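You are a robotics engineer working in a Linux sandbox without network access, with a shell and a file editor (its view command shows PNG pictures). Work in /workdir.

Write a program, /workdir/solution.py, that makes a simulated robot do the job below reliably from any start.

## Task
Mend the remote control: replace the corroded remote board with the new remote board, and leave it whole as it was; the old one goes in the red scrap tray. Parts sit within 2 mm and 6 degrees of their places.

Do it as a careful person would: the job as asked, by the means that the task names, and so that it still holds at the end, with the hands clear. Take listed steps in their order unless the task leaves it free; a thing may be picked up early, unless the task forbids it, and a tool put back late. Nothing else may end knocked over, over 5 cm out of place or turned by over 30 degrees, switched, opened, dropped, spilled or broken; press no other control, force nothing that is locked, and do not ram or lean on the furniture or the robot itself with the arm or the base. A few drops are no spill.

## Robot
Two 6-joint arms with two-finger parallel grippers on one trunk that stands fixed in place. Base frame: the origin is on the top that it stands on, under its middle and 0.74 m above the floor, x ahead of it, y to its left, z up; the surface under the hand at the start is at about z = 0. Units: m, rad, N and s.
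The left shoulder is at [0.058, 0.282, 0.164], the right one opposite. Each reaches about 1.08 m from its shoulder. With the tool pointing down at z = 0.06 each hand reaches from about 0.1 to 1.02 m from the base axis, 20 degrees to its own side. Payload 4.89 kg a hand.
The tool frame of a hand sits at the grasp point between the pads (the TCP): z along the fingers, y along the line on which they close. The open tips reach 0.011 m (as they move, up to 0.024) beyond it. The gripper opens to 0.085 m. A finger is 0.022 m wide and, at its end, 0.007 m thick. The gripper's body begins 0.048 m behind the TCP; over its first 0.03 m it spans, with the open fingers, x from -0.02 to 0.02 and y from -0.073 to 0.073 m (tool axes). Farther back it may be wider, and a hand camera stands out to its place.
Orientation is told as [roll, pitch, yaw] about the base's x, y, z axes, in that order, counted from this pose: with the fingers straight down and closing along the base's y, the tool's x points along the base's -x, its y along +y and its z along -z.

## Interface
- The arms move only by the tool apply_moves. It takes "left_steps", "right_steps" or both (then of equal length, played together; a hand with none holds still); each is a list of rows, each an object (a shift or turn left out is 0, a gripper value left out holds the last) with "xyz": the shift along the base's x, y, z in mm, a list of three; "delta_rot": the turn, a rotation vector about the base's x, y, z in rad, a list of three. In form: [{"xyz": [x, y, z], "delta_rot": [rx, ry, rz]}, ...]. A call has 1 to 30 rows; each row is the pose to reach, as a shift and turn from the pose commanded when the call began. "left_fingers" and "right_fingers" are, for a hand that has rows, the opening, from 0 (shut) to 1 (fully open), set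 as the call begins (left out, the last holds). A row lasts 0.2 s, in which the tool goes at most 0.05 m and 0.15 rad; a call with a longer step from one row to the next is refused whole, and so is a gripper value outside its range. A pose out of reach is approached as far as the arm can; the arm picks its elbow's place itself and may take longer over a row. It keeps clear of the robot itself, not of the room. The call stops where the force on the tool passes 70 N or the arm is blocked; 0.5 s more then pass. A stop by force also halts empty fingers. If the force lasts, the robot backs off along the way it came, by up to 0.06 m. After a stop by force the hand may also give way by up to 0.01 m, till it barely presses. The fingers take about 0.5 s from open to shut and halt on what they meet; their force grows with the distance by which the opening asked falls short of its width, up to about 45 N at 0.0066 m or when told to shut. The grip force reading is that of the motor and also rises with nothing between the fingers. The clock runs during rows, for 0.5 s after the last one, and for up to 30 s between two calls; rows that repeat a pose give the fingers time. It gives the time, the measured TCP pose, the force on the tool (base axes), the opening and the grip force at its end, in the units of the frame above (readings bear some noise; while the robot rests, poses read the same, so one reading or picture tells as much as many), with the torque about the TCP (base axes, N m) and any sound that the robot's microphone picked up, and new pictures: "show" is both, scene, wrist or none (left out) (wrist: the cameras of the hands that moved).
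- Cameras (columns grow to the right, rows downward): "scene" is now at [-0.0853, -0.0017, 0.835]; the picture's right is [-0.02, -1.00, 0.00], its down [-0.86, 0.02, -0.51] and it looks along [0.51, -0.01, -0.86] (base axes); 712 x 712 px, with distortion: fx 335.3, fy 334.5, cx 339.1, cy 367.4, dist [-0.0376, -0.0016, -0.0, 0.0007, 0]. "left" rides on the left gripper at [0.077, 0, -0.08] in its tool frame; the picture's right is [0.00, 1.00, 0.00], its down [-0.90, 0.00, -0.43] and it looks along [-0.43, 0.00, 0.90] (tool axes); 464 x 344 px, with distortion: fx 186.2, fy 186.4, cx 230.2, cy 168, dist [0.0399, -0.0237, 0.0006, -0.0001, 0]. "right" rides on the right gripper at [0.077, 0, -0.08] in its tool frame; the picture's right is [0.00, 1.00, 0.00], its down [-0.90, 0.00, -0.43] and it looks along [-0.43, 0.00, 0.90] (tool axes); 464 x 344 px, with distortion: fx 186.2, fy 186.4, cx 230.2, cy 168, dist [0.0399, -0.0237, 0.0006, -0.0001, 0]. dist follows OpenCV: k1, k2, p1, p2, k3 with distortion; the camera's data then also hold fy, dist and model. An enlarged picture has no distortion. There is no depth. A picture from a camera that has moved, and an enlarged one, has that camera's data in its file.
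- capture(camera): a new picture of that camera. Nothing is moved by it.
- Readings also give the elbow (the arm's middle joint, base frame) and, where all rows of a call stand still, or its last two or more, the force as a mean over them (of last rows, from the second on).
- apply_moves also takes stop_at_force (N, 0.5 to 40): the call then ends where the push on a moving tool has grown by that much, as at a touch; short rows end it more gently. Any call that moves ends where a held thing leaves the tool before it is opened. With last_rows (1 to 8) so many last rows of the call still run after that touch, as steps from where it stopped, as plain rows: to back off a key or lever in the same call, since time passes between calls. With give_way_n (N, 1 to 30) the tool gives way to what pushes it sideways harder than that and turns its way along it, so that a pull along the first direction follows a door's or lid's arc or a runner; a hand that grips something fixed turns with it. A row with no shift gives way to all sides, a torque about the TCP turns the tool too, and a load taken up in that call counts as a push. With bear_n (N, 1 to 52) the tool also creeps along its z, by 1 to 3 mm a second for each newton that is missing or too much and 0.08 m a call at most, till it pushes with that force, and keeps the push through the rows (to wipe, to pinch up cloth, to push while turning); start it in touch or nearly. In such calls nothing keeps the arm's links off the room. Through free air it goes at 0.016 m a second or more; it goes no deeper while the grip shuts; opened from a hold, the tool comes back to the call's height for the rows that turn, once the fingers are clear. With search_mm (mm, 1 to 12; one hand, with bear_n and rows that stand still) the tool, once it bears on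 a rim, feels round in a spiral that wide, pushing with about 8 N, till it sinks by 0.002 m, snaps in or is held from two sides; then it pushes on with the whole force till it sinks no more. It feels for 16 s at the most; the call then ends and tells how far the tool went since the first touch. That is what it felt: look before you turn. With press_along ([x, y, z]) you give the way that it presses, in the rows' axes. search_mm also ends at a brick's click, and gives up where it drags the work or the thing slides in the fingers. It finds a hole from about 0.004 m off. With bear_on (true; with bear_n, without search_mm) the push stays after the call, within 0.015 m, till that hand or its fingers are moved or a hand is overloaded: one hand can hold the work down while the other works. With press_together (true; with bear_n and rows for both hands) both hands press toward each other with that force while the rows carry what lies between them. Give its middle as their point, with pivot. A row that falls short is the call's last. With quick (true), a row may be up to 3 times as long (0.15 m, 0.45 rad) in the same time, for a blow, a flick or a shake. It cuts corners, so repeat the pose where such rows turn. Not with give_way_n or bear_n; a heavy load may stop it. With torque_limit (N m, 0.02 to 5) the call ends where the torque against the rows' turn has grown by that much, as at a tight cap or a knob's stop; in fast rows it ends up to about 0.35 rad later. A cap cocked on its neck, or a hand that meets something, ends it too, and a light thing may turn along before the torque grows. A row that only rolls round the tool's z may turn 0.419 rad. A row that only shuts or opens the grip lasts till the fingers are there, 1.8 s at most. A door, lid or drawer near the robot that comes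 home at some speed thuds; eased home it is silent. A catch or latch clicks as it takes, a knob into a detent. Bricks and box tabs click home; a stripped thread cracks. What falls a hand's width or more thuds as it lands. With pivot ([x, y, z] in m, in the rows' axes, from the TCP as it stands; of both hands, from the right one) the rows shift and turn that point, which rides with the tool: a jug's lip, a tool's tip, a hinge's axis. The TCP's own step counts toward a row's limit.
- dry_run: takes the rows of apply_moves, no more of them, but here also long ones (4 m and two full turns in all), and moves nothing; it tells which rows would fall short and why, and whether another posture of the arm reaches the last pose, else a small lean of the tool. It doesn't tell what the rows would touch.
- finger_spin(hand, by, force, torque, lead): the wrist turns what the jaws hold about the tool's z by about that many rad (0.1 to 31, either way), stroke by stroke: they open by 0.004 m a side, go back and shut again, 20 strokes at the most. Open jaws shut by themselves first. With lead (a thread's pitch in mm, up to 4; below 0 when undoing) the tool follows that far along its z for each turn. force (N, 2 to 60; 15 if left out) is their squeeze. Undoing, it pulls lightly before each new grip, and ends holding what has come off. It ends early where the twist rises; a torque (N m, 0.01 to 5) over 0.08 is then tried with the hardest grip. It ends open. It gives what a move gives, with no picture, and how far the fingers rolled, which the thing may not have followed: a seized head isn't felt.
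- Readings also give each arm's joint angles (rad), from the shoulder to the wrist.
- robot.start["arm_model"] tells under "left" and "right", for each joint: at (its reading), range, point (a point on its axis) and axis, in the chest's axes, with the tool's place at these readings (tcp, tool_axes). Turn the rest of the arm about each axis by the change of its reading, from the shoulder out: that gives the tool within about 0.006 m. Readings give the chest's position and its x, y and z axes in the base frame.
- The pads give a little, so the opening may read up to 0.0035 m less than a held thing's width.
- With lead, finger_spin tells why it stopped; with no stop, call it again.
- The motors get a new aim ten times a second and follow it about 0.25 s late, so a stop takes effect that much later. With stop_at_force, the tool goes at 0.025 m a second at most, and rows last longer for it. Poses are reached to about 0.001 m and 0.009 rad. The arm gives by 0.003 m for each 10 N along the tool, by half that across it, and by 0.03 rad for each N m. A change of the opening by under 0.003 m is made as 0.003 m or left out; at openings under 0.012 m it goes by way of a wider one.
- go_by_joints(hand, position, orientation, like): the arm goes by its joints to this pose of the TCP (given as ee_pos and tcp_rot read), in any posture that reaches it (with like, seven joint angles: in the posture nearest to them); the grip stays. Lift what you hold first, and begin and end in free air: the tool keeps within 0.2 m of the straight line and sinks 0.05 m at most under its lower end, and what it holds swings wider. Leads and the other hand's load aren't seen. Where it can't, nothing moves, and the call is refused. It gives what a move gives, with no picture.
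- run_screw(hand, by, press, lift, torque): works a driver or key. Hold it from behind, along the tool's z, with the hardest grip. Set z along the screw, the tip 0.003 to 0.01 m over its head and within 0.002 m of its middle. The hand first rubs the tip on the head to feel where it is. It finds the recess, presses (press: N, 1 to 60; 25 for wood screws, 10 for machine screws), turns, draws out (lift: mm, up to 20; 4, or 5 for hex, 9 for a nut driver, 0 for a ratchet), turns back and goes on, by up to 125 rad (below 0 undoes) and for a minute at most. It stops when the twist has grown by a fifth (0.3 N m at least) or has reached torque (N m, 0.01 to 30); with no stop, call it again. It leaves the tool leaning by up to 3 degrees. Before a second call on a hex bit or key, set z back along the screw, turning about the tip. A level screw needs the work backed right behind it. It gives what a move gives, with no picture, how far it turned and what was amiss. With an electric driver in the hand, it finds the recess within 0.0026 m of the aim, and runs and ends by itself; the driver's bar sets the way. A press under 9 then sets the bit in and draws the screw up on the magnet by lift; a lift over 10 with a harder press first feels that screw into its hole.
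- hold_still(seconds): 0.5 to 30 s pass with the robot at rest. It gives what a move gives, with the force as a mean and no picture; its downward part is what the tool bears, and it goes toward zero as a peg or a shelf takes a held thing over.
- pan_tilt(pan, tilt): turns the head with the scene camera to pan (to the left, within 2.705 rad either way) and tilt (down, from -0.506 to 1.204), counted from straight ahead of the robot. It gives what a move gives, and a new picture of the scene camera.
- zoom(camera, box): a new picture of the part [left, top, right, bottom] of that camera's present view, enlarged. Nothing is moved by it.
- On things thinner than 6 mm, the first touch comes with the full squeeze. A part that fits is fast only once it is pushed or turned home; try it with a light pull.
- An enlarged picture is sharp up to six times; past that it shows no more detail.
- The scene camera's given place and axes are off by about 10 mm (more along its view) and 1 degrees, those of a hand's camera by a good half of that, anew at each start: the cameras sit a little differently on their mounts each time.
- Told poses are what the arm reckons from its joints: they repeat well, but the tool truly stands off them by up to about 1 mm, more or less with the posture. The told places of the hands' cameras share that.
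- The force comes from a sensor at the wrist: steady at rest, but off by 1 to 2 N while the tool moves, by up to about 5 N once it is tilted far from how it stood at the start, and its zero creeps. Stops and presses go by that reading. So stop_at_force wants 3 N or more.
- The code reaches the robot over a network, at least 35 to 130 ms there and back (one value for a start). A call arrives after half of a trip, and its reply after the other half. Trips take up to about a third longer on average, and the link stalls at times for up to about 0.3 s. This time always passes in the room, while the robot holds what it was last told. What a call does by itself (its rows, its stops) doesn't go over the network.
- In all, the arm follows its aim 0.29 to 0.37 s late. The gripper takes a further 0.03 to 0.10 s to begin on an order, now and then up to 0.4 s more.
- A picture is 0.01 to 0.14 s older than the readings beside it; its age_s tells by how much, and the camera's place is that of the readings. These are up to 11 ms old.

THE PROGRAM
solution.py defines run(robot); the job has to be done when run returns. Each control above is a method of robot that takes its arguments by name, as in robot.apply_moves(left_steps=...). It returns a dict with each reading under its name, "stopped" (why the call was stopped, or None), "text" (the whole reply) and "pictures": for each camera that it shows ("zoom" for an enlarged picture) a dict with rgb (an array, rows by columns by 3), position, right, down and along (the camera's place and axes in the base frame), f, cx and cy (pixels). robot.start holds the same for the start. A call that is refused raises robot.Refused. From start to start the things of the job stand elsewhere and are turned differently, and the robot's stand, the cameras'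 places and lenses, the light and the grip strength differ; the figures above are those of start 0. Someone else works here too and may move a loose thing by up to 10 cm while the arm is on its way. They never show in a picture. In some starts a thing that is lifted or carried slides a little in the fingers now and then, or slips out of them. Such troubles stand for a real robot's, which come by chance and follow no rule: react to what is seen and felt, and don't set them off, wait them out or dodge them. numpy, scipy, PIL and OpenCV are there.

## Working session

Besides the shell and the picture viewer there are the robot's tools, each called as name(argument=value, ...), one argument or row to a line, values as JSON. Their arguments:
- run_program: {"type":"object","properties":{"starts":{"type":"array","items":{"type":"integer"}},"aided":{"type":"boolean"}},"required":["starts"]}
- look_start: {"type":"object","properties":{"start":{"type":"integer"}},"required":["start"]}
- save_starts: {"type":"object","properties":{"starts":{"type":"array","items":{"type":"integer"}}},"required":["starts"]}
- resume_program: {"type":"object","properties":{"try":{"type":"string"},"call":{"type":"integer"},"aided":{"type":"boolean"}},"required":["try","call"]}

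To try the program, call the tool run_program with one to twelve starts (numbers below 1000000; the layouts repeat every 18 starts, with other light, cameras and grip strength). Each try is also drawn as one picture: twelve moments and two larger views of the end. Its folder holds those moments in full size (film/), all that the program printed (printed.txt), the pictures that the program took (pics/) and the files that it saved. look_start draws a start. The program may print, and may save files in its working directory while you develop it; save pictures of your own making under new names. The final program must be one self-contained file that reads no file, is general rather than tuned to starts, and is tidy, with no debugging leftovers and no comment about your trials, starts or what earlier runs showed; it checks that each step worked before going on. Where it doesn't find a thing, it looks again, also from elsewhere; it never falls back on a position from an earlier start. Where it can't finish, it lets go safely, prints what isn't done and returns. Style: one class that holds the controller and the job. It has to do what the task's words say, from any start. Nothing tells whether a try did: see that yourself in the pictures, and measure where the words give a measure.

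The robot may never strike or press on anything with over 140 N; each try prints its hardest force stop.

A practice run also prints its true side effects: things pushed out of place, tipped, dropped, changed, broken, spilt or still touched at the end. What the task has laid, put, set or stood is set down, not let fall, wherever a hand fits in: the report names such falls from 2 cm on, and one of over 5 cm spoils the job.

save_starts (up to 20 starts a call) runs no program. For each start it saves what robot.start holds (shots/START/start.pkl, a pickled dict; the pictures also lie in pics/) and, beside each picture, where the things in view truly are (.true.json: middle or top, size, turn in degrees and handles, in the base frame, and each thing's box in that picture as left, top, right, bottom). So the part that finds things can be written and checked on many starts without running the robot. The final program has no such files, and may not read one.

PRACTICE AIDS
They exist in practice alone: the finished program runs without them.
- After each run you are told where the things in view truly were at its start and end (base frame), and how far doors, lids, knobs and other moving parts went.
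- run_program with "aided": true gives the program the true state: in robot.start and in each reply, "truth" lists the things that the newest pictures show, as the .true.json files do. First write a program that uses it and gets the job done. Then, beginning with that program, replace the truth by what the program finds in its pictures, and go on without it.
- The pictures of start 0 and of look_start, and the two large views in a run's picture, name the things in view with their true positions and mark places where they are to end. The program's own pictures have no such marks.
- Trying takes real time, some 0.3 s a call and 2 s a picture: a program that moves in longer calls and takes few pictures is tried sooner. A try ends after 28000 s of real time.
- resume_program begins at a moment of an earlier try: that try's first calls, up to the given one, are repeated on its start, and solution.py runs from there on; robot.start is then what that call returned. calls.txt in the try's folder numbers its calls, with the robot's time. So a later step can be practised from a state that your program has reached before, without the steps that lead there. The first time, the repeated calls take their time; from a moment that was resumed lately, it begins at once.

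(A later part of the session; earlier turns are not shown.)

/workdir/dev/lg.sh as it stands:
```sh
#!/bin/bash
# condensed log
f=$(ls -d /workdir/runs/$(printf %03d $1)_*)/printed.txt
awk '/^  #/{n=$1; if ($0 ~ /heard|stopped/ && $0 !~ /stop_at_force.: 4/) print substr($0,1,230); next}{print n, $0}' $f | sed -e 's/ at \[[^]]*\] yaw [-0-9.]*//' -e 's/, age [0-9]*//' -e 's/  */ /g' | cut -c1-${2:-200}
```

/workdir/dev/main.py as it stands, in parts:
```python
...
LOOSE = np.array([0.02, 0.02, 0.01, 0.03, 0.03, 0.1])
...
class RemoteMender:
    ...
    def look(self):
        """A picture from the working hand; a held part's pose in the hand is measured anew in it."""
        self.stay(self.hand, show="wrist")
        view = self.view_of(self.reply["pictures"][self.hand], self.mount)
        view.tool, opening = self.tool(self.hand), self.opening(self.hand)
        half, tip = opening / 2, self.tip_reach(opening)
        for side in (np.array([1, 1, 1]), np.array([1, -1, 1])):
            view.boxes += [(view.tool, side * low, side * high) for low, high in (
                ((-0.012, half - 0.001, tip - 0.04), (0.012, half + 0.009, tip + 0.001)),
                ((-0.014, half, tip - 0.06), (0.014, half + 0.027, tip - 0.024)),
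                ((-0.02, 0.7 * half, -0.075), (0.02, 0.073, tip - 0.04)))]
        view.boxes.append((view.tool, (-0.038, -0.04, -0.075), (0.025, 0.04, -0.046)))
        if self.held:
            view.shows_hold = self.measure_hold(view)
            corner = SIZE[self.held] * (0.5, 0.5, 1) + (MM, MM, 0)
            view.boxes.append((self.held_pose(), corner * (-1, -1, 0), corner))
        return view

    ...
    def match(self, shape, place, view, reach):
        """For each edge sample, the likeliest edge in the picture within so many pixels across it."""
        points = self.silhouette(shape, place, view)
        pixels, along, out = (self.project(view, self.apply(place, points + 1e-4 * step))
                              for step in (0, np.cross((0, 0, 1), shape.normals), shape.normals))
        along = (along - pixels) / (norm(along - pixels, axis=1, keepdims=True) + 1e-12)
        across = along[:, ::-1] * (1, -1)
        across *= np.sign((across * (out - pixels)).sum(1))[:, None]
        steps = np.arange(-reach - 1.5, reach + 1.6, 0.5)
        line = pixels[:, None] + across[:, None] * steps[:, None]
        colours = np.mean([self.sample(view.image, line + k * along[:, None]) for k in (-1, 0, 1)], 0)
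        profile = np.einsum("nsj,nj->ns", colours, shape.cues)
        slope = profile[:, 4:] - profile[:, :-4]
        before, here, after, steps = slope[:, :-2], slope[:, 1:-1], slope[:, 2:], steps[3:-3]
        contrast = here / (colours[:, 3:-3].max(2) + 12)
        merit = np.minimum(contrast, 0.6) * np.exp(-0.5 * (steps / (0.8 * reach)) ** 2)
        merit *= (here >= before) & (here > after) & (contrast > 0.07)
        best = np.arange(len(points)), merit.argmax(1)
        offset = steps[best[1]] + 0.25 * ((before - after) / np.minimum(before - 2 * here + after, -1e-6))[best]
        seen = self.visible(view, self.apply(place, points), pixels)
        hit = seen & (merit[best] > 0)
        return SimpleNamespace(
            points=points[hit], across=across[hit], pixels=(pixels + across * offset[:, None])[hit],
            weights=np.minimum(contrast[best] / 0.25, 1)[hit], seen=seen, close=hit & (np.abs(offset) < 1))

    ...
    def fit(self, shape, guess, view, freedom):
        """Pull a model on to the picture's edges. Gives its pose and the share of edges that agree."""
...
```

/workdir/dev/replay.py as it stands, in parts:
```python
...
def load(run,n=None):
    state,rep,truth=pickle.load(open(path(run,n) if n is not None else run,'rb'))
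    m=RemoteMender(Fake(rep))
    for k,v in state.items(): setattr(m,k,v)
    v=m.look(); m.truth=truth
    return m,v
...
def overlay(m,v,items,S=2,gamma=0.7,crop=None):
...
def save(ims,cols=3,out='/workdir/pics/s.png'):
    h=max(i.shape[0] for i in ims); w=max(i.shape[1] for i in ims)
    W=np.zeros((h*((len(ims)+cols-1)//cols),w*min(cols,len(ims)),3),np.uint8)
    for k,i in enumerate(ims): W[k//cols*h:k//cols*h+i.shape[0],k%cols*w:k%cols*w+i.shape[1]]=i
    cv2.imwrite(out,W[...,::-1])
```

run_program(
  starts=[1],
  aided=true,
)

```text
start 1: the program ran to its end; ended at 433 s after 273 calls; force stops 0; side effects: none; picture: runs/016_start1/film.png
truly, at the start (base frame, m): remote body middle [0.338, 0.059, 0.02], turned -130.0 degrees; new remote board middle [0.386, -0.205, 0.016], turned -98.0 degrees; rubber keypad middle [0.351, 0.075, 0.032], turned -130.0 degrees; face plate middle [0.351, 0.075, 0.026], turned -130.0 degrees; red scrap tray top [0.381, 0.22, 0.011], turned 82.0 degrees; remote control leaflet middle [0.625, 0.015, 0.133], turned -90.0 degrees; scrap tray middle [0.381, 0.22, 0.016], turned -98.0 degrees; job board middle [0.341, 0.014, 0.008], turned -98.0 degrees
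truly, at the end (base frame, m): remote body middle [0.338, 0.06, 0.02], turned -131.0 degrees; new remote board middle [0.35, 0.075, 0.026], turned -131.0 degrees; rubber keypad middle [0.351, 0.075, 0.032], turned -131.0 degrees; face plate middle [0.312, -0.194, 0.013], turned -99.0 degrees; corroded remote board middle [0.381, 0.219, 0.012], turned -8.0 degrees; red scrap tray top [0.381, 0.22, 0.011], turned 82.0 degrees; blue t-shirt middle [0.503, 0.652, 0.046], its own corners (two of the hem, then the upper outer ends) [[0.461, 0.553, 0.002], [0.479, 0.585, 0.001], [0.543, 0.555, 0.03], [0.529, 0.555, 0.004]], the middle of its top edge [0.525, 0.71, 0.079], 13% lying open; scrap tray middle [0.381, 0.22, 0.016], turned -98.0 degrees
2, -1.723] F[0.3, -0.3, 0.3] w0.0592 g0.1 {'stop_at_force': 7} 
  #259 409s l n2 [0.3102, -0.195, 0.0432] [0.002, -0.012, -1.723] F[0.6, 0.2, 0.0] w0.0592 g0.0  
  #260 410s l n2 [0.3103, -0.1949, 0.0432] [0.002, -0.012, -1.723] F[0.5, 0.1, 0.1] w0.0592 g0.0  
  #261 411s l n1 [0.3103, -0.1949, 0.0432] [0.002, -0.012, -1.723] F[0.5, -0.1, 0.1] w0.0592 g0.0 {'show': 'wrist'} 
 REJECT [0.42, 0.31, 0.29] face plate at [ 310.6 -194.4    6.2] yaw -98.8 tilt 0.4 | ERR xy [-1.4 -0.4] z -0.8 yaw 0.2 (tilt 0, age 0)
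Trying again to fit the face plate: the face plate is no longer where it was.
  #262 413s l n5 [0.3104, -0.1945, 0.0681] [0.002, -0.012, -1.723] F[0.9, 0.0, -0.4] w0.0592 g0.1  
  #263 415s l n9 [0.336, 0.0595, 0.0693] [0.002, -0.007, -2.285] F[0.1, -0.4, 0.0] w0.0852 g0.1 {'left_fingers': 1.0} 
  #264 416s l n1 [0.336, 0.0593, 0.0693] [0.002, -0.007, -2.285] F[0.4, -0.3, 0.0] w0.0852 g0.1 {'show': 'wrist'} 
 ACCEPT [1.0, 0.44, 0.33] body at [349.5  74.5   6.6] yaw -130.9 tilt 0.0 | ERR xy [-1.6 -0.6] z -0.4 yaw 0.1 (tilt 0, age 0)
  #265 419s l n9 [0.3075, -0.2146, 0.0701] [0.0, 0.004, -1.726] F[0.2, 0.7, 0.1] w0.0852 g0.1 {'left_fingers': 1.0} 
  #266 420s l n1 [0.3076, -0.2144, 0.0701] [0.0, 0.002, -1.726] F[0.2, 0.6, 0.1] w0.0852 g0.2 {'show': 'wrist'} 
 ACCEPT [0.99, 0.29, 0.29] face plate at [ 310.5 -195.     5.7] yaw -98.8 tilt 1.0 | ERR xy [-1.5 -1. ] z -1.3 yaw 0.2 (tilt 0, age 0)
  #267 421s l n2 [0.3105, -0.1948, 0.0688] [0.002, -0.016, -1.726] F[0.3, -1.0, 0.3] w0.0592 g0.1 {'left_fingers': 0.692} 
  #268 423s l n4 [0.3104, -0.1947, 0.0553] [0.002, -0.014, -1.726] F[-0.2, -0.2, 0.2] w0.0592 g0.1 {'stop_at_force': 7} 
  #269 425s l n5 [0.3107, -0.195, 0.0433] [0.002, -0.014, -1.726] F[0.1, -0.6, 0.4] w0.0592 g0.0 {'stop_at_force': 7} 
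  #270 426s l n1 [0.3107, -0.195, 0.0433] [0.002, -0.014, -1.726] F[0.4, -0.4, 0.3] w0.0592 g0.1 {'show': 'wrist'} 
 REJECT [0.42, 0.31, 0.29] face plate at [ 310.9 -194.3    6.2] yaw -98.8 tilt 0.4 | ERR xy [-1.1 -0.3] z -0.8 yaw 0.2 (tilt 0, age 0)
Trying again to fit the face plate: the face plate is no longer where it was.
Stopped: could not fit the face plate.
Not done: fit the face plate; snap the face plate home
  #271 428s l n6 [0.3105, -0.1948, 0.1928] [0.002, -0.014, -1.726] F[0.3, -0.5, -0.8] w0.0592 g0.0  
  #272 432s l n16 [0.5002, 0.4203, 0.3404] [-0.001, 0.0, -0.002] F[-0.4, -0.5, -0.6] w0.0592 g0.0  
  #273 433s r n2 [0.4999, -0.4498, 0.3399] [0.0, -0.002, 0.004] F[-0.6, 0.0, 0.0] w0.0664 g0.0
```

```bash
cd /workdir && dev/lg.sh 16 | sed -n '/old board in/,$p'
```

```text
#121 ===== put the old board in the scrap tray
#123 ACCEPT [0.8, 0.26, 0.25] old board tilt 1.1 | ERR xy [-0.7 -0.9] z -1.3 yaw -0.7 (tilt 0)
#127 ACCEPT [0.86, 0.31, 0.27] old board tilt 0.9 | ERR xy [-1. -0.8] z -1.4 yaw -0.6 (tilt 0)
#131 HOLD [ 0.7 -0.2 20.6 2.4 -7.7 7. ] old board tilt 0.5 | ERR xy [-1.2 -0.6] z -1.3 yaw 0.0 (tilt 0)
#133 HOLD [ 2.1 -1.3 20.5 7.6 -12.9 7.3] old board tilt 0.1 | ERR xy [-1.3 -1.2] z -0.7 yaw -0.6 (tilt 1)
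#133 ACCEPT [0.9, 0.25, 0.21] scrap tray tilt 0.0 | ERR xy [-1.2 -1.6] z -0.3 yaw -0.1 (tilt 0)
#136 HOLD [ 2. -1.1 20.8 12.5 -18.1 11.3] old board tilt 0.7 | ERR xy [-1. -1.4] z -1.0 yaw -0.2 (tilt 1)
#146 ACCEPT [0.73, 0.26, 0.24] old board tilt 0.6 | ERR xy [-0.8 -0.8] z -1.8 yaw 0.4 (tilt 0)
#146 ===== fit the new board
#148 ACCEPT [1.0, 0.62, 0.32] body tilt 0.0 | ERR xy [-1.4 -0.6] z -0.4 yaw 0.1 (tilt 0)
#150 ACCEPT [1.0, 0.3, 0.29] new board tilt 1.0 | ERR xy [-1.5 -0.7] z -1.7 yaw -0.3 (tilt 0)
#154 ACCEPT [1.0, 0.3, 0.29] new board tilt 1.0 | ERR xy [-1.7 -0.4] z -1.6 yaw -0.4 (tilt 0)
#159 HOLD [ -0.5 -1. 19.7 46.8 -22.2 -2.9] new board tilt 3.0 | ERR xy [-1.1 -1.2] z 0.0 yaw -0.4 (tilt 4)
#161 HOLD [ -0.5 -0.4 19.8 61.1 -17.1 -2.7] new board tilt 0.7 | ERR xy [-1.4 -0.3] z 0.4 yaw -0.1 (tilt 1)
#161 ACCEPT [1.0, 0.77, 0.25] body tilt 0.0 | ERR xy [-1.4 -0.6] z -0.4 yaw 0.1 (tilt 0)
#164 HOLD [ -0.3 -0.1 19.6 62.9 -16.2 -2.3] new board tilt 0.2 | ERR xy [-0.3 -0.8] z 0.2 yaw -0.1 (tilt 1)
#171 ACCEPT [0.96, 0.3, 0.28] new board tilt 1.3 | ERR xy [-1.2 -0.8] z -1.6 yaw -0.1 (tilt 0)
#171 ACCEPT [1.0, 0.29] body tilt 0.0 | ERR xy [-1.5 -0.6] z -0.5 yaw 0.1 (tilt 0)
#171 ===== fit the keypad
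#173 ACCEPT [1.0, 0.29, 0.25] body tilt 0.0 | ERR xy [-1.5 -0.6] z -0.4 yaw 0.1 (tilt 0)
#175 ACCEPT [0.95, 0.22, 0.16] keypad tilt 0.6 | ERR xy [-1.6 -0.5] z -0.2 yaw 0.0 (tilt 0)
#183 ACCEPT [0.88, 0.24, 0.19] keypad tilt 0.6 | ERR xy [-1.4 -0.4] z -0.1 yaw 0.0 (tilt 0)
#188 HOLD [ 0.4 -0.9 23.6 6. -5.4 2.2] keypad tilt 0.8 | ERR xy [-1.4 -1.1] z -0.4 yaw 0.2 (tilt 0)
#190 HOLD [ 0.1 -0.2 23.4 6.2 -4.2 2.3] keypad tilt 0.1 | ERR xy [-1.2 -1. ] z 0.3 yaw -0.1 (tilt 1)
#190 ACCEPT [1.0, 0.33] body tilt 0.0 | ERR xy [-1.5 -0.8] z -0.4 yaw 0.1 (tilt 0)
#193 HOLD [ 0.3 -0.3 23.6 4.7 -2.4 1.8] keypad tilt 0.1 | ERR xy [-0.7 -0.8] z -0.2 yaw -0.1 (tilt 1)
#205 ACCEPT [0.96, 0.23, 0.21] keypad tilt 0.7 | ERR xy [-1.2 -0.3] z -0.6 yaw -0.1 (tilt 0)
#205 ACCEPT [1.0, 0.36, 0.25] body tilt 0.0 | ERR xy [-1.4 -0.8] z -0.5 yaw 0.1 (tilt 0)
#205 ===== fit the face plate
#207 ACCEPT [1.0, 0.4, 0.33] body tilt 0.0 | ERR xy [-1.4 -0.8] z -0.4 yaw 0.1 (tilt 0)
#209 ACCEPT [0.99, 0.29, 0.29] face plate tilt 1.0 | ERR xy [-1.4 -1. ] z -1.3 yaw 0.2 (tilt 0)
#213 REJECT [0.41, 0.31, 0.29] face plate tilt 0.4 | ERR xy [-1. -0.2] z -0.8 yaw 0.2 (tilt 0)
#213 Trying again to fit the face plate: the face plate is no longer where it was.
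#216 ACCEPT [1.0, 0.44, 0.25] body tilt 0.0 | ERR xy [-1.7 -0.7] z -0.4 yaw 0.1 (tilt 0)
#218 ACCEPT [0.99, 0.29, 0.29] face plate tilt 1.2 | ERR xy [-1.5 -1. ] z -1.2 yaw 0.2 (tilt 0)
#222 REJECT [0.41, 0.31, 0.29] face plate tilt 0.3 | ERR xy [-1.3 -0.4] z -0.7 yaw 0.2 (tilt 0)
#222 Trying again to fit the face plate: the face plate is no longer where it was.
#225 ACCEPT [1.0, 0.44, 0.25] body tilt 0.0 | ERR xy [-1.4 -0.7] z -0.4 yaw 0.1 (tilt 0)
#227 ACCEPT [0.98, 0.29, 0.29] face plate tilt 1.0 | ERR xy [-1.5 -0.8] z -1.2 yaw 0.2 (tilt 0)
#232 REJECT [0.41, 0.3, 0.28] face plate tilt 0.4 | ERR xy [-1.3 -0.3] z -0.6 yaw 0.2 (tilt 0)
#232 Trying again to fit the face plate: the face plate is no longer where it was.
#235 ACCEPT [1.0, 0.47, 0.33] body tilt 0.0 | ERR xy [-1.3 -0.7] z -0.4 yaw 0.1 (tilt 0)
#237 ACCEPT [0.98, 0.29, 0.29] face plate tilt 0.9 | ERR xy [-1.2 -0.9] z -1.1 yaw 0.2 (tilt 0)
#241 REJECT [0.53, 0.3, 0.28] face plate tilt 0.4 | ERR xy [-1.3 -0.2] z -0.9 yaw 0.2 (tilt 0)
#241 Trying again to fit the face plate: the face plate is no longer where it was.
#244 ACCEPT [1.0, 0.44, 0.33] body tilt 0.0 | ERR xy [-1.4 -0.4] z -0.4 yaw 0.1 (tilt 0)
#246 ACCEPT [0.99, 0.29, 0.29] face plate tilt 1.1 | ERR xy [-1.4 -0.9] z -1.2 yaw 0.2 (tilt 0)
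#250 REJECT [0.41, 0.31, 0.29] face plate tilt 0.5 | ERR xy [-1.1 -0.2] z -0.8 yaw 0.2 (tilt 0)
#250 Trying again to fit the face plate: the face plate is no longer where it was.
#253 ACCEPT [1.0, 0.33, 0.25] body tilt 0.0 | ERR xy [-1.7 -0.8] z -0.4 yaw 0.1 (tilt 0)
#255 ACCEPT [1.0, 0.29, 0.29] face plate tilt 1.0 | ERR xy [-1.4 -0.9] z -1.2 yaw 0.2 (tilt 0)
#261 REJECT [0.42, 0.31, 0.29] face plate tilt 0.4 | ERR xy [-1.4 -0.4] z -0.8 yaw 0.2 (tilt 0)
#261 Trying again to fit the face plate: the face plate is no longer where it was.
#264 ACCEPT [1.0, 0.44, 0.33] body tilt 0.0 | ERR xy [-1.6 -0.6] z -0.4 yaw 0.1 (tilt 0)
#266 ACCEPT [0.99, 0.29, 0.29] face plate tilt 1.0 | ERR xy [-1.5 -1. ] z -1.3 yaw 0.2 (tilt 0)
#270 REJECT [0.42, 0.31, 0.29] face plate tilt 0.4 | ERR xy [-1.1 -0.3] z -0.8 yaw 0.2 (tilt 0)
#270 Trying again to fit the face plate: the face plate is no longer where it was.
#270 Stopped: could not fit the face plate.
#270 Not done: fit the face plate; snap the face plate home
```

```bash
cd /workdir && cat > dev/t1.py <<'EOF'
from replay import *
ims=[]
for n,names in ((213,['face plate']),(154,['new board']),(171,['new board','body'])):
    m,v=load(16,n)
    for k in names:
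        m.places[k]=m.fit(m.shapes[k],m.places[k],v,LOOSE)[0]
    ims.append(overlay(m,v,[(k,m.places[k]) for k in names],S=3,crop=(160,0,310,310)))
save(ims)
EOF
python3 dev/t1.py
```

```text
(no output)
```

View /workdir/pics/s.png

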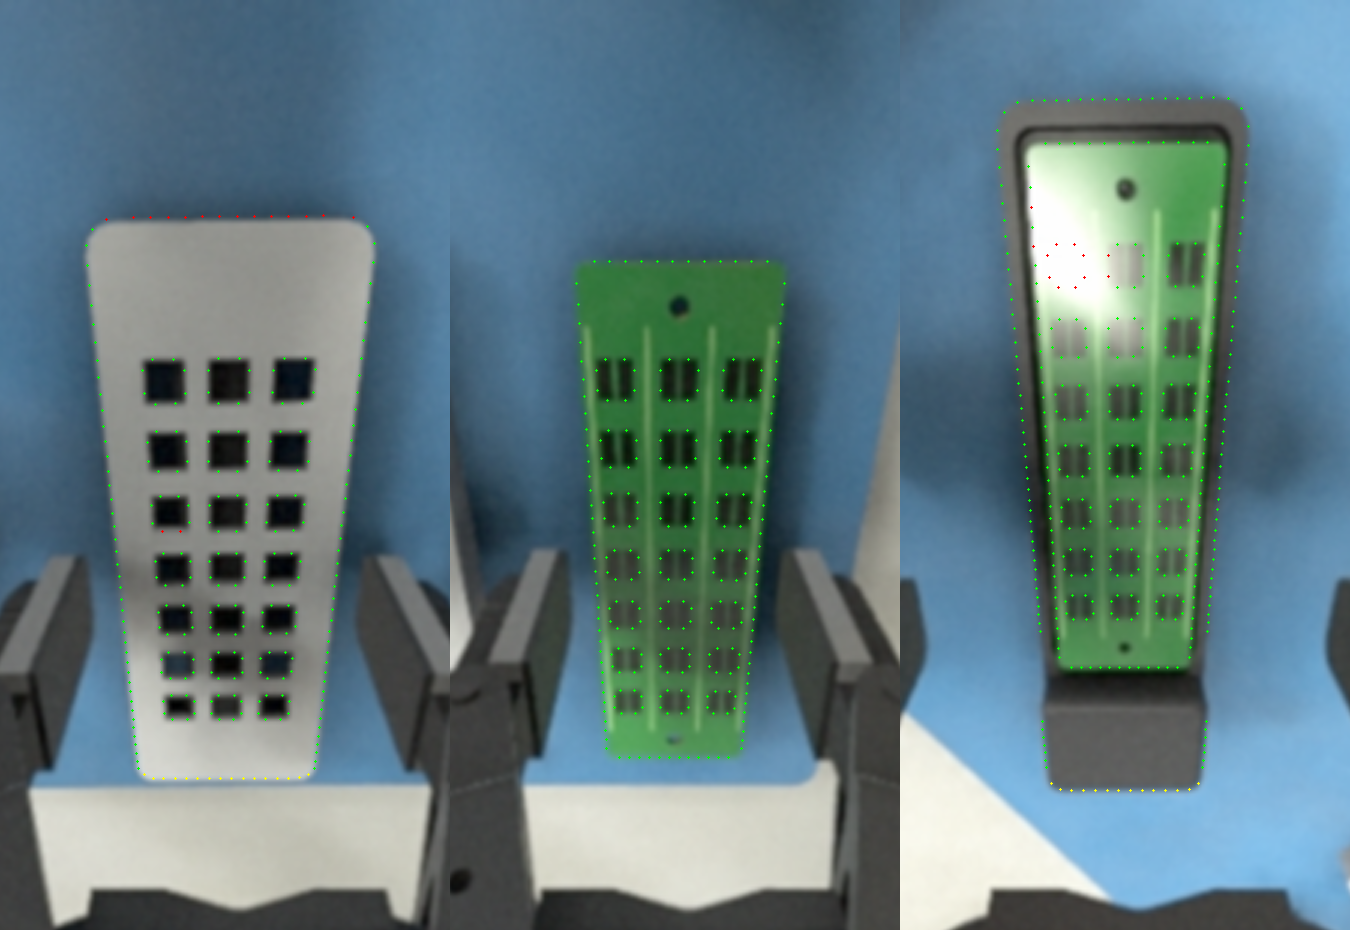

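```bash
cd /workdir && python3 - <<'EOF'
s=open('/workdir/dev/main.py').read()
def rep(a,b):
    global s
    assert s.count(a)>=1,a
    s=s.replace(a,b)
rep("(0.025, 0.04, -0.046)","(0.02, 0.04, -0.048)")
rep("(np.abs(offset) < 1))","(np.abs(offset) < 1.5))")
open('/workdir/dev/main.py','w').write(s)
EOF
cat dev/main.py dev/dbg.py > solution.py
```

```text
(no output)
```

run_program(
  starts=[1,0,2,5],
  aided=true,
)

```text
start 1: the program ran to its end; ended at 262 s after 143 calls; force stops 0; side effects: none; picture: runs/017_start1/film.png
truly, at the start (base frame, m): remote body middle [0.338, 0.059, 0.02], turned -130.0 degrees; new remote board middle [0.386, -0.205, 0.016], turned -98.0 degrees; rubber keypad middle [0.351, 0.075, 0.032], turned -130.0 degrees; face plate middle [0.351, 0.075, 0.026], turned -130.0 degrees; red scrap tray top [0.381, 0.22, 0.011], turned 82.0 degrees; remote control leaflet middle [0.625, 0.015, 0.133], turned -90.0 degrees; scrap tray middle [0.381, 0.22, 0.016], turned -98.0 degrees; job board middle [0.341, 0.014, 0.008], turned -98.0 degrees
truly, at the end (base frame, m): remote body middle [0.337, 0.06, 0.02], turned -131.0 degrees; new remote board middle [0.386, -0.205, 0.016], turned -98.0 degrees; rubber keypad middle [0.328, -0.037, 0.012], turned -121.0 degrees; face plate middle [0.311, -0.195, 0.013], turned -98.0 degrees; corroded remote board middle [0.35, 0.075, 0.026], turned -131.0 degrees; red scrap tray top [0.381, 0.22, 0.011], turned 82.0 degrees; blue t-shirt middle [0.503, 0.652, 0.046], its own corners (two of the hem, then the upper outer ends) [[0.461, 0.553, 0.002], [0.479, 0.585, 0.001], [0.543, 0.555, 0.03], [0.529, 0.555, 0.004]], the middle of its top edge [0.525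, 0.71, 0.079], 13% lying open; scrap tray middle [0.381, 0.22, 0.016], turned -98.0 degrees
.8 yaw -0.6 (tilt 21, age 0)
  #131 242s l n2 [0.3162, -0.0552, 0.11] [-0.002, 0.0, -2.087] F[-0.3, -0.3, 0.1] w0.0852 g0.1 {'left_fingers': 1.0} 
  #132 243s l n1 [0.3162, -0.0553, 0.1099] [-0.002, 0.002, -2.087] F[-0.2, -0.5, 0.2] w0.0852 g0.1 {'show': 'wrist'} 
 ACCEPT [0.63, 0.23, 0.21] keypad at [326.  -37.6  11.5] yaw -119.5 tilt 0.5 | ERR xy [-2.  -0.6] z 4.5 yaw -0.5 (tilt 21, age 0)
  #133 245s l n3 [0.3267, -0.0377, 0.0684] [-0.002, -0.007, -2.087] F[0.4, -0.6, -0.1] w0.0472 g0.0 {'left_fingers': 0.551} 
  #134 246s l n5 [0.3262, -0.0379, 0.0544] [-0.004, -0.005, -2.087] F[1.3, 0.2, 5.0] w0.0476 g0.3 {'stop_at_force': 7} 
  #135 248s l n5 [0.3266, -0.0383, 0.0543] [-0.007, -0.005, -2.087] F[0.5, -0.7, 1.1] w0.0472 g0.0 {'stop_at_force': 7} ['stopped in row 3 (left hand): the force on the tool changed by as much']
Trying again to take the keypad out: stopped in row 3 (left hand): the force on the tool changed by as much as was asked; the commanded pose now lies on the row's line, as far along as the tool got.
  #136 249s l n3 [0.3261, -0.0374, 0.0683] [-0.005, -0.005, -2.088] F[0.3, -0.4, -0.1] w0.0472 g0.0  
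  #137 250s l n2 [0.3163, -0.0549, 0.0692] [0.002, 0.0, -2.088] F[0.6, -0.2, 0.5] w0.0852 g0.0 {'left_fingers': 1.0} 
  #138 251s l n1 [0.3164, -0.0548, 0.0692] [0.002, 0.0, -2.088] F[0.5, -0.4, 0.5] w0.0852 g0.0 {'show': 'wrist'} 
 ACCEPT [0.95, 0.22, 0.18] keypad at [326.5 -37.4   7. ] yaw -120.9 tilt 0.6 | ERR xy [-1.5 -0.4] z 0.0 yaw 0.1 (tilt 0, age 0)
  #139 252s l n2 [0.3268, -0.0373, 0.0688] [-0.002, -0.012, -2.105] F[0.2, 0.1, 0.2] w0.0472 g0.0 {'left_fingers': 0.551} 
  #140 254s l n6 [0.3273, -0.0377, 0.0542] [-0.004, -0.012, -2.105] F[0.3, -0.8, 1.9] w0.0472 g0.3 {'stop_at_force': 7} ['stopped in row 6 (left hand): the force on the tool changed by as much']
Trying again to take the keypad out: stopped in row 6 (left hand): the force on the tool changed by as much as was asked; the commanded pose now lies on the row's line, as far along as the tool got.
Stopped: could not take the keypad out.
Not done: take the keypad out; put the old board in the scrap tray; fit the new board; fit the keypad; fit the face plate; snap the face plate home
  #141 256s l n6 [0.3268, -0.0373, 0.2044] [0.0, -0.012, -2.105] F[-0.1, -0.4, 0.0] w0.0472 g0.0  
  #142 261s l n19 [0.4997, 0.4197, 0.3397] [-0.005, -0.003, 0.002] F[-0.2, -0.7, 0.0] w0.0472 g0.0  
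  #143 262s r n2 [0.5004, -0.4503, 0.3402] [0.003, 0.001, 0.002] F[-0.8, 0.6, -0.4] w0.0664 g0.1

start 0: the program ran to its end; ended at 360 s after 238 calls; force stops 0; side effects: none; picture: runs/017_start0/film.png
truly, at the start (base frame, m): remote body middle [0.224, 0.053, 0.02], turned -93.0 degrees; new remote board middle [0.362, -0.109, 0.016], turned -91.0 degrees; rubber keypad middle [0.225, 0.073, 0.032], turned -93.0 degrees; face plate middle [0.225, 0.073, 0.026], turned -93.0 degrees; red scrap tray top [0.335, 0.116, 0.011], turned -8.0 degrees; remote control leaflet middle [0.573, 0.038, 0.133], turned -91.0 degrees; scrap tray middle [0.335, 0.116, 0.016], turned 172.0 degrees; job board middle [0.291, 0.102, 0.008], turned -91.0 degrees
truly, at the end (base frame, m): remote body middle [0.224, 0.052, 0.02], turned -93.0 degrees; new remote board middle [0.225, 0.072, 0.026], turned -93.0 degrees; rubber keypad middle [0.225, 0.072, 0.032], turned -93.0 degrees; face plate middle [0.226, 0.072, 0.027], turned -93.0 degrees; corroded remote board middle [0.335, 0.116, 0.012], turned -98.0 degrees; red scrap tray top [0.335, 0.116, 0.011], turned -8.0 degrees; blue t-shirt middle [0.454, 0.701, 0.046], its own corners (two of the hem, then the upper outer ends) [[0.411, 0.603, 0.002], [0.43, 0.635, 0.001], [0.494, 0.605, 0.03], [0.479, 0.605, 0.004]], the middle of its top edge [0.475, 0.76, 0.079], 13% lying open
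ge 0)
 REJECT [0.54, 0.45, 0.34] body at [221.2  73.4   7. ] yaw -90.4 tilt 0.0 | ERR xy [-3.   1.4] z 0.0 yaw 2.6 (tilt 0, age 0)
 ACCEPT [0.59, 0.46, 0.44, 0.43] body at [221.5  73.4   6.2] yaw -90.4 tilt 0.8 | ERR xy [-2.7  1.4] z -0.6 yaw 2.6 (tilt 0, age 0)
  #230 346s l n2 [0.2218, 0.0531, 0.1099] [0.004, 0.002, -1.576] F[-0.1, -0.8, -1.6] w0.0853 g0.1 {'left_fingers': 1.0} 
  #231 347s l n1 [0.2218, 0.0531, 0.1098] [0.002, 0.002, -1.576] F[-0.4, -0.6, -1.5] w0.0853 g0.1 {'show': 'wrist'} 
 REJECT [0.59, 0.46, 0.35] body at [222.6  73.5   7.1] yaw -91.4 tilt 0.0 | ERR xy [-1.8  1.5] z 0.1 yaw 1.6 (tilt 0, age 0)
 REJECT [0.59, 0.46, 0.35] body at [222.6  73.5   7.1] yaw -91.4 tilt 0.0 | ERR xy [-1.8  1.5] z 0.1 yaw 1.6 (tilt 0, age 0)
 ACCEPT [0.58, 0.47, 0.42, 0.39] body at [222.6  73.5   7.8] yaw -91.4 tilt 0.2 | ERR xy [-1.9  1.5] z 0.8 yaw 1.6 (tilt 0, age 0)
  #232 349s l n2 [0.2219, 0.0538, 0.1299] [0.002, 0.002, -1.594] F[-0.6, -0.6, -1.0] w0.0853 g0.0 {'left_fingers': 1.0} 
  #233 350s l n1 [0.2222, 0.0537, 0.1296] [0.002, 0.002, -1.594] F[-1.0, -0.4, -1.3] w0.0848 g0.1 {'show': 'wrist'} 
 REJECT [0.59, 0.51, 0.15] body at [220.4  74.    7.1] yaw -90.0 tilt 0.0 | ERR xy [-3.6  2. ] z 0.1 yaw 3.0 (tilt 0, age 0)
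 REJECT [0.59, 0.51, 0.15] body at [220.4  74.    7.1] yaw -90.0 tilt 0.0 | ERR xy [-3.6  2. ] z 0.1 yaw 3.0 (tilt 0, age 0)
 ACCEPT [0.56, 0.49, 0.45, 0.33] body at [221.9  73.9   8.4] yaw -90.9 tilt 0.2 | ERR xy [-2.4  1.9] z 1.3 yaw 2.1 (tilt 0, age 0)
  #234 352s l n2 [0.2218, 0.054, 0.1492] [0.001, 0.002, -1.585] F[-0.8, -0.5, -1.3] w0.0853 g0.2 {'left_fingers': 1.0} 
  #235 353s l n1 [0.2219, 0.054, 0.1491] [0.001, 0.002, -1.585] F[-0.5, -0.6, -1.2] w0.0853 g0.0 {'show': 'wrist'} 
 REJECT [0.58, 0.58, 0.51] body at [220.7  73.2   7. ] yaw -90.0 tilt 0.0 | ERR xy [-3.3  1.2] z 0.0 yaw 3.0 (tilt 0, age 0)
 REJECT [0.58, 0.58, 0.51] body at [220.7  73.2   7. ] yaw -90.0 tilt 0.0 | ERR xy [-3.3  1.2] z 0.0 yaw 3.0 (tilt 0, age 0)
 ACCEPT [0.59, 0.51, 0.42, 0.3] body at [220.8  74.1   7.1] yaw -90.1 tilt 0.4 | ERR xy [-3.2  2.1] z 0.3 yaw 2.9 (tilt 0, age 0)
Stopped: cannot find the body.
Not done: fit the face plate; snap the face plate home
  #236 355s l n6 [0.2216, 0.0543, 0.2998] [0.003, 0.002, -1.585] F[-0.7, -1.1, -1.3] w0.0853 g0.1  
  #237 359s l n15 [0.4998, 0.4201, 0.3398] [-0.007, 0.0, -0.002] F[-1.1, -1.1, -0.7] w0.0848 g0.1  
  #238 360s r n2 [0.5004, -0.4499, 0.3396] [0.005, 0.002, 0.0] F[-0.7, -0.1, -0.2] w0.066 g0.0

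start 2: the program ran to its end; ended at 595 s after 409 calls; force stops 0; side effects: none; picture: runs/017_start2/film.png
truly, at the start (base frame, m): remote body middle [0.237, 0.112, 0.02], turned -45.0 degrees; new remote board middle [0.338, -0.135, 0.016], turned -87.0 degrees; rubber keypad middle [0.223, 0.126, 0.032], turned -45.0 degrees; face plate middle [0.223, 0.126, 0.026], turned -45.0 degrees; red scrap tray top [0.252, 0.281, 0.011], turned 93.0 degrees; remote control leaflet middle [0.516, 0.052, 0.133], turned -88.0 degrees; blue t-shirt middle [0.403, 0.702, 0.046], its own corners (two of the hem, then the upper outer ends) [[0.361, 0.603, 0.002], [0.379, 0.635, 0.001], [0.443, 0.605, 0.03], [0.429, 0.605, 0.004]], the middle of its top edge [0.425, 0.76, 0.079], 13% lying open; job board middle [0.253, 0.071, 0.008], turned -87.0 degrees
truly, at the end (base frame, m): remote body middle [0.244, 0.118, 0.02], turned -48.0 degrees; rubber keypad middle [0.231, 0.133, 0.032], turned -48.0 degrees; face plate middle [0.231, 0.133, 0.027], turned -49.0 degrees; corroded remote board middle [0.253, 0.277, 0.012], turned 2.0 degrees; red scrap tray top [0.252, 0.281, 0.011], turned 93.0 degrees; blue t-shirt middle [0.403, 0.702, 0.046], its own corners (two of the hem, then the upper outer ends) [[0.361, 0.603, 0.002], [0.379, 0.635, 0.001], [0.443, 0.605, 0.03], [0.429, 0.605, 0.004]], the middle of its top edge [0.425, 0.76, 0.079], 13% lying open; scrap tray middle [0.252, 0.281, 0.016], turned -87.0 degrees
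.82] F[-0.5, -1.0, -0.3] w0.0499 g30.2 {'show': 'wrist'} 
 HOLD [-0.6  1.2 24.6 -3.2 -2.7 -0.1] face plate at [246.9 117.3  47.3] yaw -47.0 tilt 0.2 | ERR xy [-0.1  1.3] z -0.7 yaw 0.0 (tilt 0, age 0)
 ACCEPT [0.69, 0.15, 0.08] body at [231.8 135.1   6.7] yaw -47.1 tilt 0.0 | ERR xy [1.4 2.4] z -0.3 yaw 0.9 (tilt 0, age 0)
  #394 574s l n2 [0.2305, 0.1345, 0.0695] [-0.004, 0.0, -0.82] F[-0.3, -0.7, -0.4] w0.0499 g30.6  
  #395 575s l n3 [0.2308, 0.135, 0.0613] [-0.004, 0.0, -0.82] F[-0.4, -0.7, 0.3] w0.0499 g30.4 {'stop_at_force': 7} 
  #396 576s l n1 [0.2308, 0.135, 0.0614] [-0.004, 0.0, -0.82] F[-0.3, -0.5, 0.2] w0.0499 g30.6 {'show': 'wrist'} 
 HOLD [-0.8  1.1 24.4 -2.7 -4.2 -0. ] face plate at [232.1 135.1  37. ] yaw -47.0 tilt 0.3 | ERR xy [0.1 1.1] z -1.0 yaw 0.0 (tilt 0, age 0)
  #397 577s l n4 [0.231, 0.135, 0.0529] [-0.004, 0.0, -0.82] F[-0.3, -0.2, -0.1] w0.0499 g30.3 {'stop_at_force': 7} 
  #398 579s l n2 [0.2309, 0.1351, 0.0529] [-0.004, 0.0, -0.82] F[-0.1, -0.3, -0.1] w0.0499 g30.2  
  #399 580s l n3 [0.2303, 0.1346, 0.0494] [-0.004, -0.003, -0.822] F[-1.6, -0.7, 2.6] w0.0499 g30.0 {'stop_at_force': 7} 
  #400 581s l n2 [0.2303, 0.1345, 0.0493] [-0.004, -0.003, -0.822] F[-1.5, -1.5, 2.5] w0.0499 g30.4  
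  #401 582s l n2 [0.2303, 0.1346, 0.0492] [-0.005, 0.002, -0.826] F[-1.6, -0.8, 3.2] w0.0499 g30.2  
  #402 583s l n2 [0.2302, 0.1348, 0.0489] [-0.005, 0.002, -0.827] F[-0.9, -2.7, 2.7] w0.0499 g29.9  
  #403 584s l n10 [0.2301, 0.1348, 0.0485] [-0.005, 0.0, -0.827] F[-0.6, -0.8, 0.4] w0.0499 g30.3 {'stop_at_force': 4} ['stopped in row 3 (left hand): the force on the tool changed by as much']
Trying again to fit the face plate: the face plate stopped short of its seat.
Stopped: could not fit the face plate.
Not done: fit the face plate; snap the face plate home
  #404 586s l n30 [0.2304, 0.1351, 0.0483] [-0.007, -0.003, -0.831] F[-0.7, -0.8, 0.8] w0.0499 g30.8 {'stop_at_force': 4} ['stopped in row 3 (left hand): the force on the tool changed by as much']
  #405 587s l n4 [0.2304, 0.135, 0.0482] [0.0, 0.002, -0.822] F[-0.1, -0.6, 0.4] w0.058 g0.1 {'left_fingers': 0.68} 
  #406 589s l n4 [0.2303, 0.1349, 0.0683] [0.0, 0.002, -0.822] F[-0.2, -0.7, -0.3] w0.058 g0.1  
  #407 591s l n6 [0.23, 0.1354, 0.2183] [0.0, 0.002, -0.822] F[0.3, -0.3, -0.4] w0.058 g0.0  
  #408 594s l n11 [0.5, 0.421, 0.3401] [-0.002, 0.002, -0.002] F[-0.1, -0.8, -0.2] w0.058 g0.0  
  #409 595s r n2 [0.5, -0.4499, 0.34] [-0.002, 0.002, 0.005] F[-1.2, 0.5, 0.7] w0.0663 g0.2

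start 5: the program ran to its end; ended at 404 s after 261 calls; force stops 0; side effects: none; picture: runs/017_start5/film.png
truly, at the start (base frame, m): remote body middle [0.317, 0.098, 0.02], turned -82.0 degrees; new remote board middle [0.383, -0.136, 0.016], turned -89.0 degrees; rubber keypad middle [0.314, 0.118, 0.032], turned -82.0 degrees; face plate middle [0.314, 0.118, 0.026], turned -82.0 degrees; red scrap tray top [0.308, 0.282, 0.011], turned 91.0 degrees; remote control leaflet middle [0.548, 0.092, 0.133], turned -91.0 degrees; job board middle [0.303, 0.072, 0.008], turned -89.0 degrees; blue t-shirt middle [0.454, 0.701, 0.046], its own corners (two of the hem, then the upper outer ends) [[0.411, 0.603, 0.002], [0.43, 0.635, 0.001], [0.494, 0.605, 0.03], [0.479, 0.605, 0.004]], the middle of its top edge [0.475, 0.76, 0.079], 13% lying open
truly, at the end (base frame, m): remote body middle [0.319, 0.096, 0.02], turned -83.0 degrees; rubber keypad middle [0.317, 0.116, 0.032], turned -83.0 degrees; face plate middle [0.317, 0.115, 0.027], turned -83.0 degrees; corroded remote board middle [0.308, 0.28, 0.012], turned 2.0 degrees; red scrap tray top [0.308, 0.282, 0.011], turned 91.0 degrees; scrap tray middle [0.308, 0.282, 0.016], turned -89.0 degrees; blue t-shirt middle [0.454, 0.701, 0.046], its own corners (two of the hem, then the upper outer ends) [[0.411, 0.603, 0.002], [0.43, 0.635, 0.001], [0.494, 0.605, 0.03], [0.479, 0.605, 0.004]], the middle of its top edge [0.475, 0.76, 0.079], 13% lying open; remote control leaflet middle [0.548, 0.092, 0.133], turned -91.0 degrees
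0 yaw -2.2 (tilt 0, age 0)
 REJECT [0.55, 0.52, 0.5] body at [320.  117.4   7. ] yaw -85.2 tilt 0.0 | ERR xy [2.7 1.5] z 0.0 yaw -2.2 (tilt 0, age 0)
 ACCEPT [0.56, 0.5, 0.38, 0.31] body at [319.8 117.7   8.2] yaw -85.1 tilt 0.4 | ERR xy [2.5 1.7] z 1.1 yaw -2.1 (tilt 0, age 0)
  #253 390s l n2 [0.3213, 0.0975, 0.1096] [0.0, -0.002, -1.491] F[0.2, 0.1, 0.2] w0.0851 g0.2 {'left_fingers': 1.0} 
  #254 391s l n1 [0.3213, 0.0975, 0.1095] [0.0, 0.0, -1.491] F[0.3, 0.1, 0.1] w0.0851 g0.1 {'show': 'wrist'} 
 REJECT [0.57, 0.56, 0.55] body at [312.8 116.9   7. ] yaw -81.2 tilt 0.0 | ERR xy [-3.1  1.2] z 0.0 yaw 1.8 (tilt 0, age 0)
 REJECT [0.57, 0.56, 0.55] body at [312.8 116.9   7. ] yaw -81.2 tilt 0.0 | ERR xy [-3.1  1.2] z 0.0 yaw 1.8 (tilt 0, age 0)
 ACCEPT [0.59, 0.57, 0.36, 0.34] body at [313.1 117.2   8.2] yaw -81.2 tilt 0.5 | ERR xy [-2.8  1.4] z 1.1 yaw 1.8 (tilt 0, age 0)
  #255 393s l n2 [0.3162, 0.0977, 0.1297] [0.002, -0.002, -1.419] F[-0.1, -0.3, -0.3] w0.0851 g0.0 {'left_fingers': 1.0} 
  #256 394s l n1 [0.3162, 0.0977, 0.1296] [0.002, -0.002, -1.419] F[-0.3, -0.2, -0.4] w0.0851 g0.1 {'show': 'wrist'} 
 REJECT [0.56, 0.5, 0.5] body at [314.1 117.3   7. ] yaw -81.8 tilt 0.0 | ERR xy [-2.1  1.5] z 0.0 yaw 1.2 (tilt 0, age 0)
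 REJECT [0.56, 0.5, 0.5] body at [314.1 117.3   7. ] yaw -81.8 tilt 0.0 | ERR xy [-2.1  1.5] z 0.0 yaw 1.2 (tilt 0, age 0)
 ACCEPT [0.57, 0.51, 0.35, 0.32] body at [314.3 117.5   8.5] yaw -82.0 tilt 0.4 | ERR xy [-1.9  1.7] z 1.5 yaw 1.0 (tilt 0, age 0)
  #257 396s l n2 [0.3168, 0.0977, 0.1492] [0.002, -0.003, -1.428] F[0.1, 0.5, -0.2] w0.0851 g0.0 {'left_fingers': 1.0} 
  #258 396s l n1 [0.3168, 0.0977, 0.1491] [0.002, -0.002, -1.428] F[0.2, 0.4, -0.2] w0.0851 g0.0 {'show': 'wrist'} 
 REJECT [0.57, 0.53, 0.48] body at [311.  117.1   7. ] yaw -80.2 tilt 0.0 | ERR xy [-4.6  1.4] z 0.0 yaw 2.8 (tilt 0, age 0)
 REJECT [0.57, 0.53, 0.48] body at [311.  117.1   7. ] yaw -80.2 tilt 0.0 | ERR xy [-4.6  1.4] z 0.0 yaw 2.8 (tilt 0, age 0)
 ACCEPT [0.65, 0.56, 0.39, 0.38] body at [313.3 117.7   8.5] yaw -81.6 tilt 0.3 | ERR xy [-2.8  1.9] z 1.5 yaw 1.4 (tilt 0, age 0)
Stopped: cannot find the body.
Not done: fit the face plate; snap the face plate home
  #259 399s l n6 [0.3171, 0.0975, 0.2995] [0.002, -0.002, -1.428] F[0.2, 0.0, -0.3] w0.0851 g0.2  
  #260 402s l n13 [0.5002, 0.4201, 0.3402] [-0.003, 0.0, 0.0] F[-0.3, -0.1, 0.1] w0.0851 g0.0  
  #261 404s r n2 [0.4996, -0.4498, 0.3402] [0.0, 0.002, -0.002] F[-0.3, 0.4, -0.1] w0.0663 g0.1
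```

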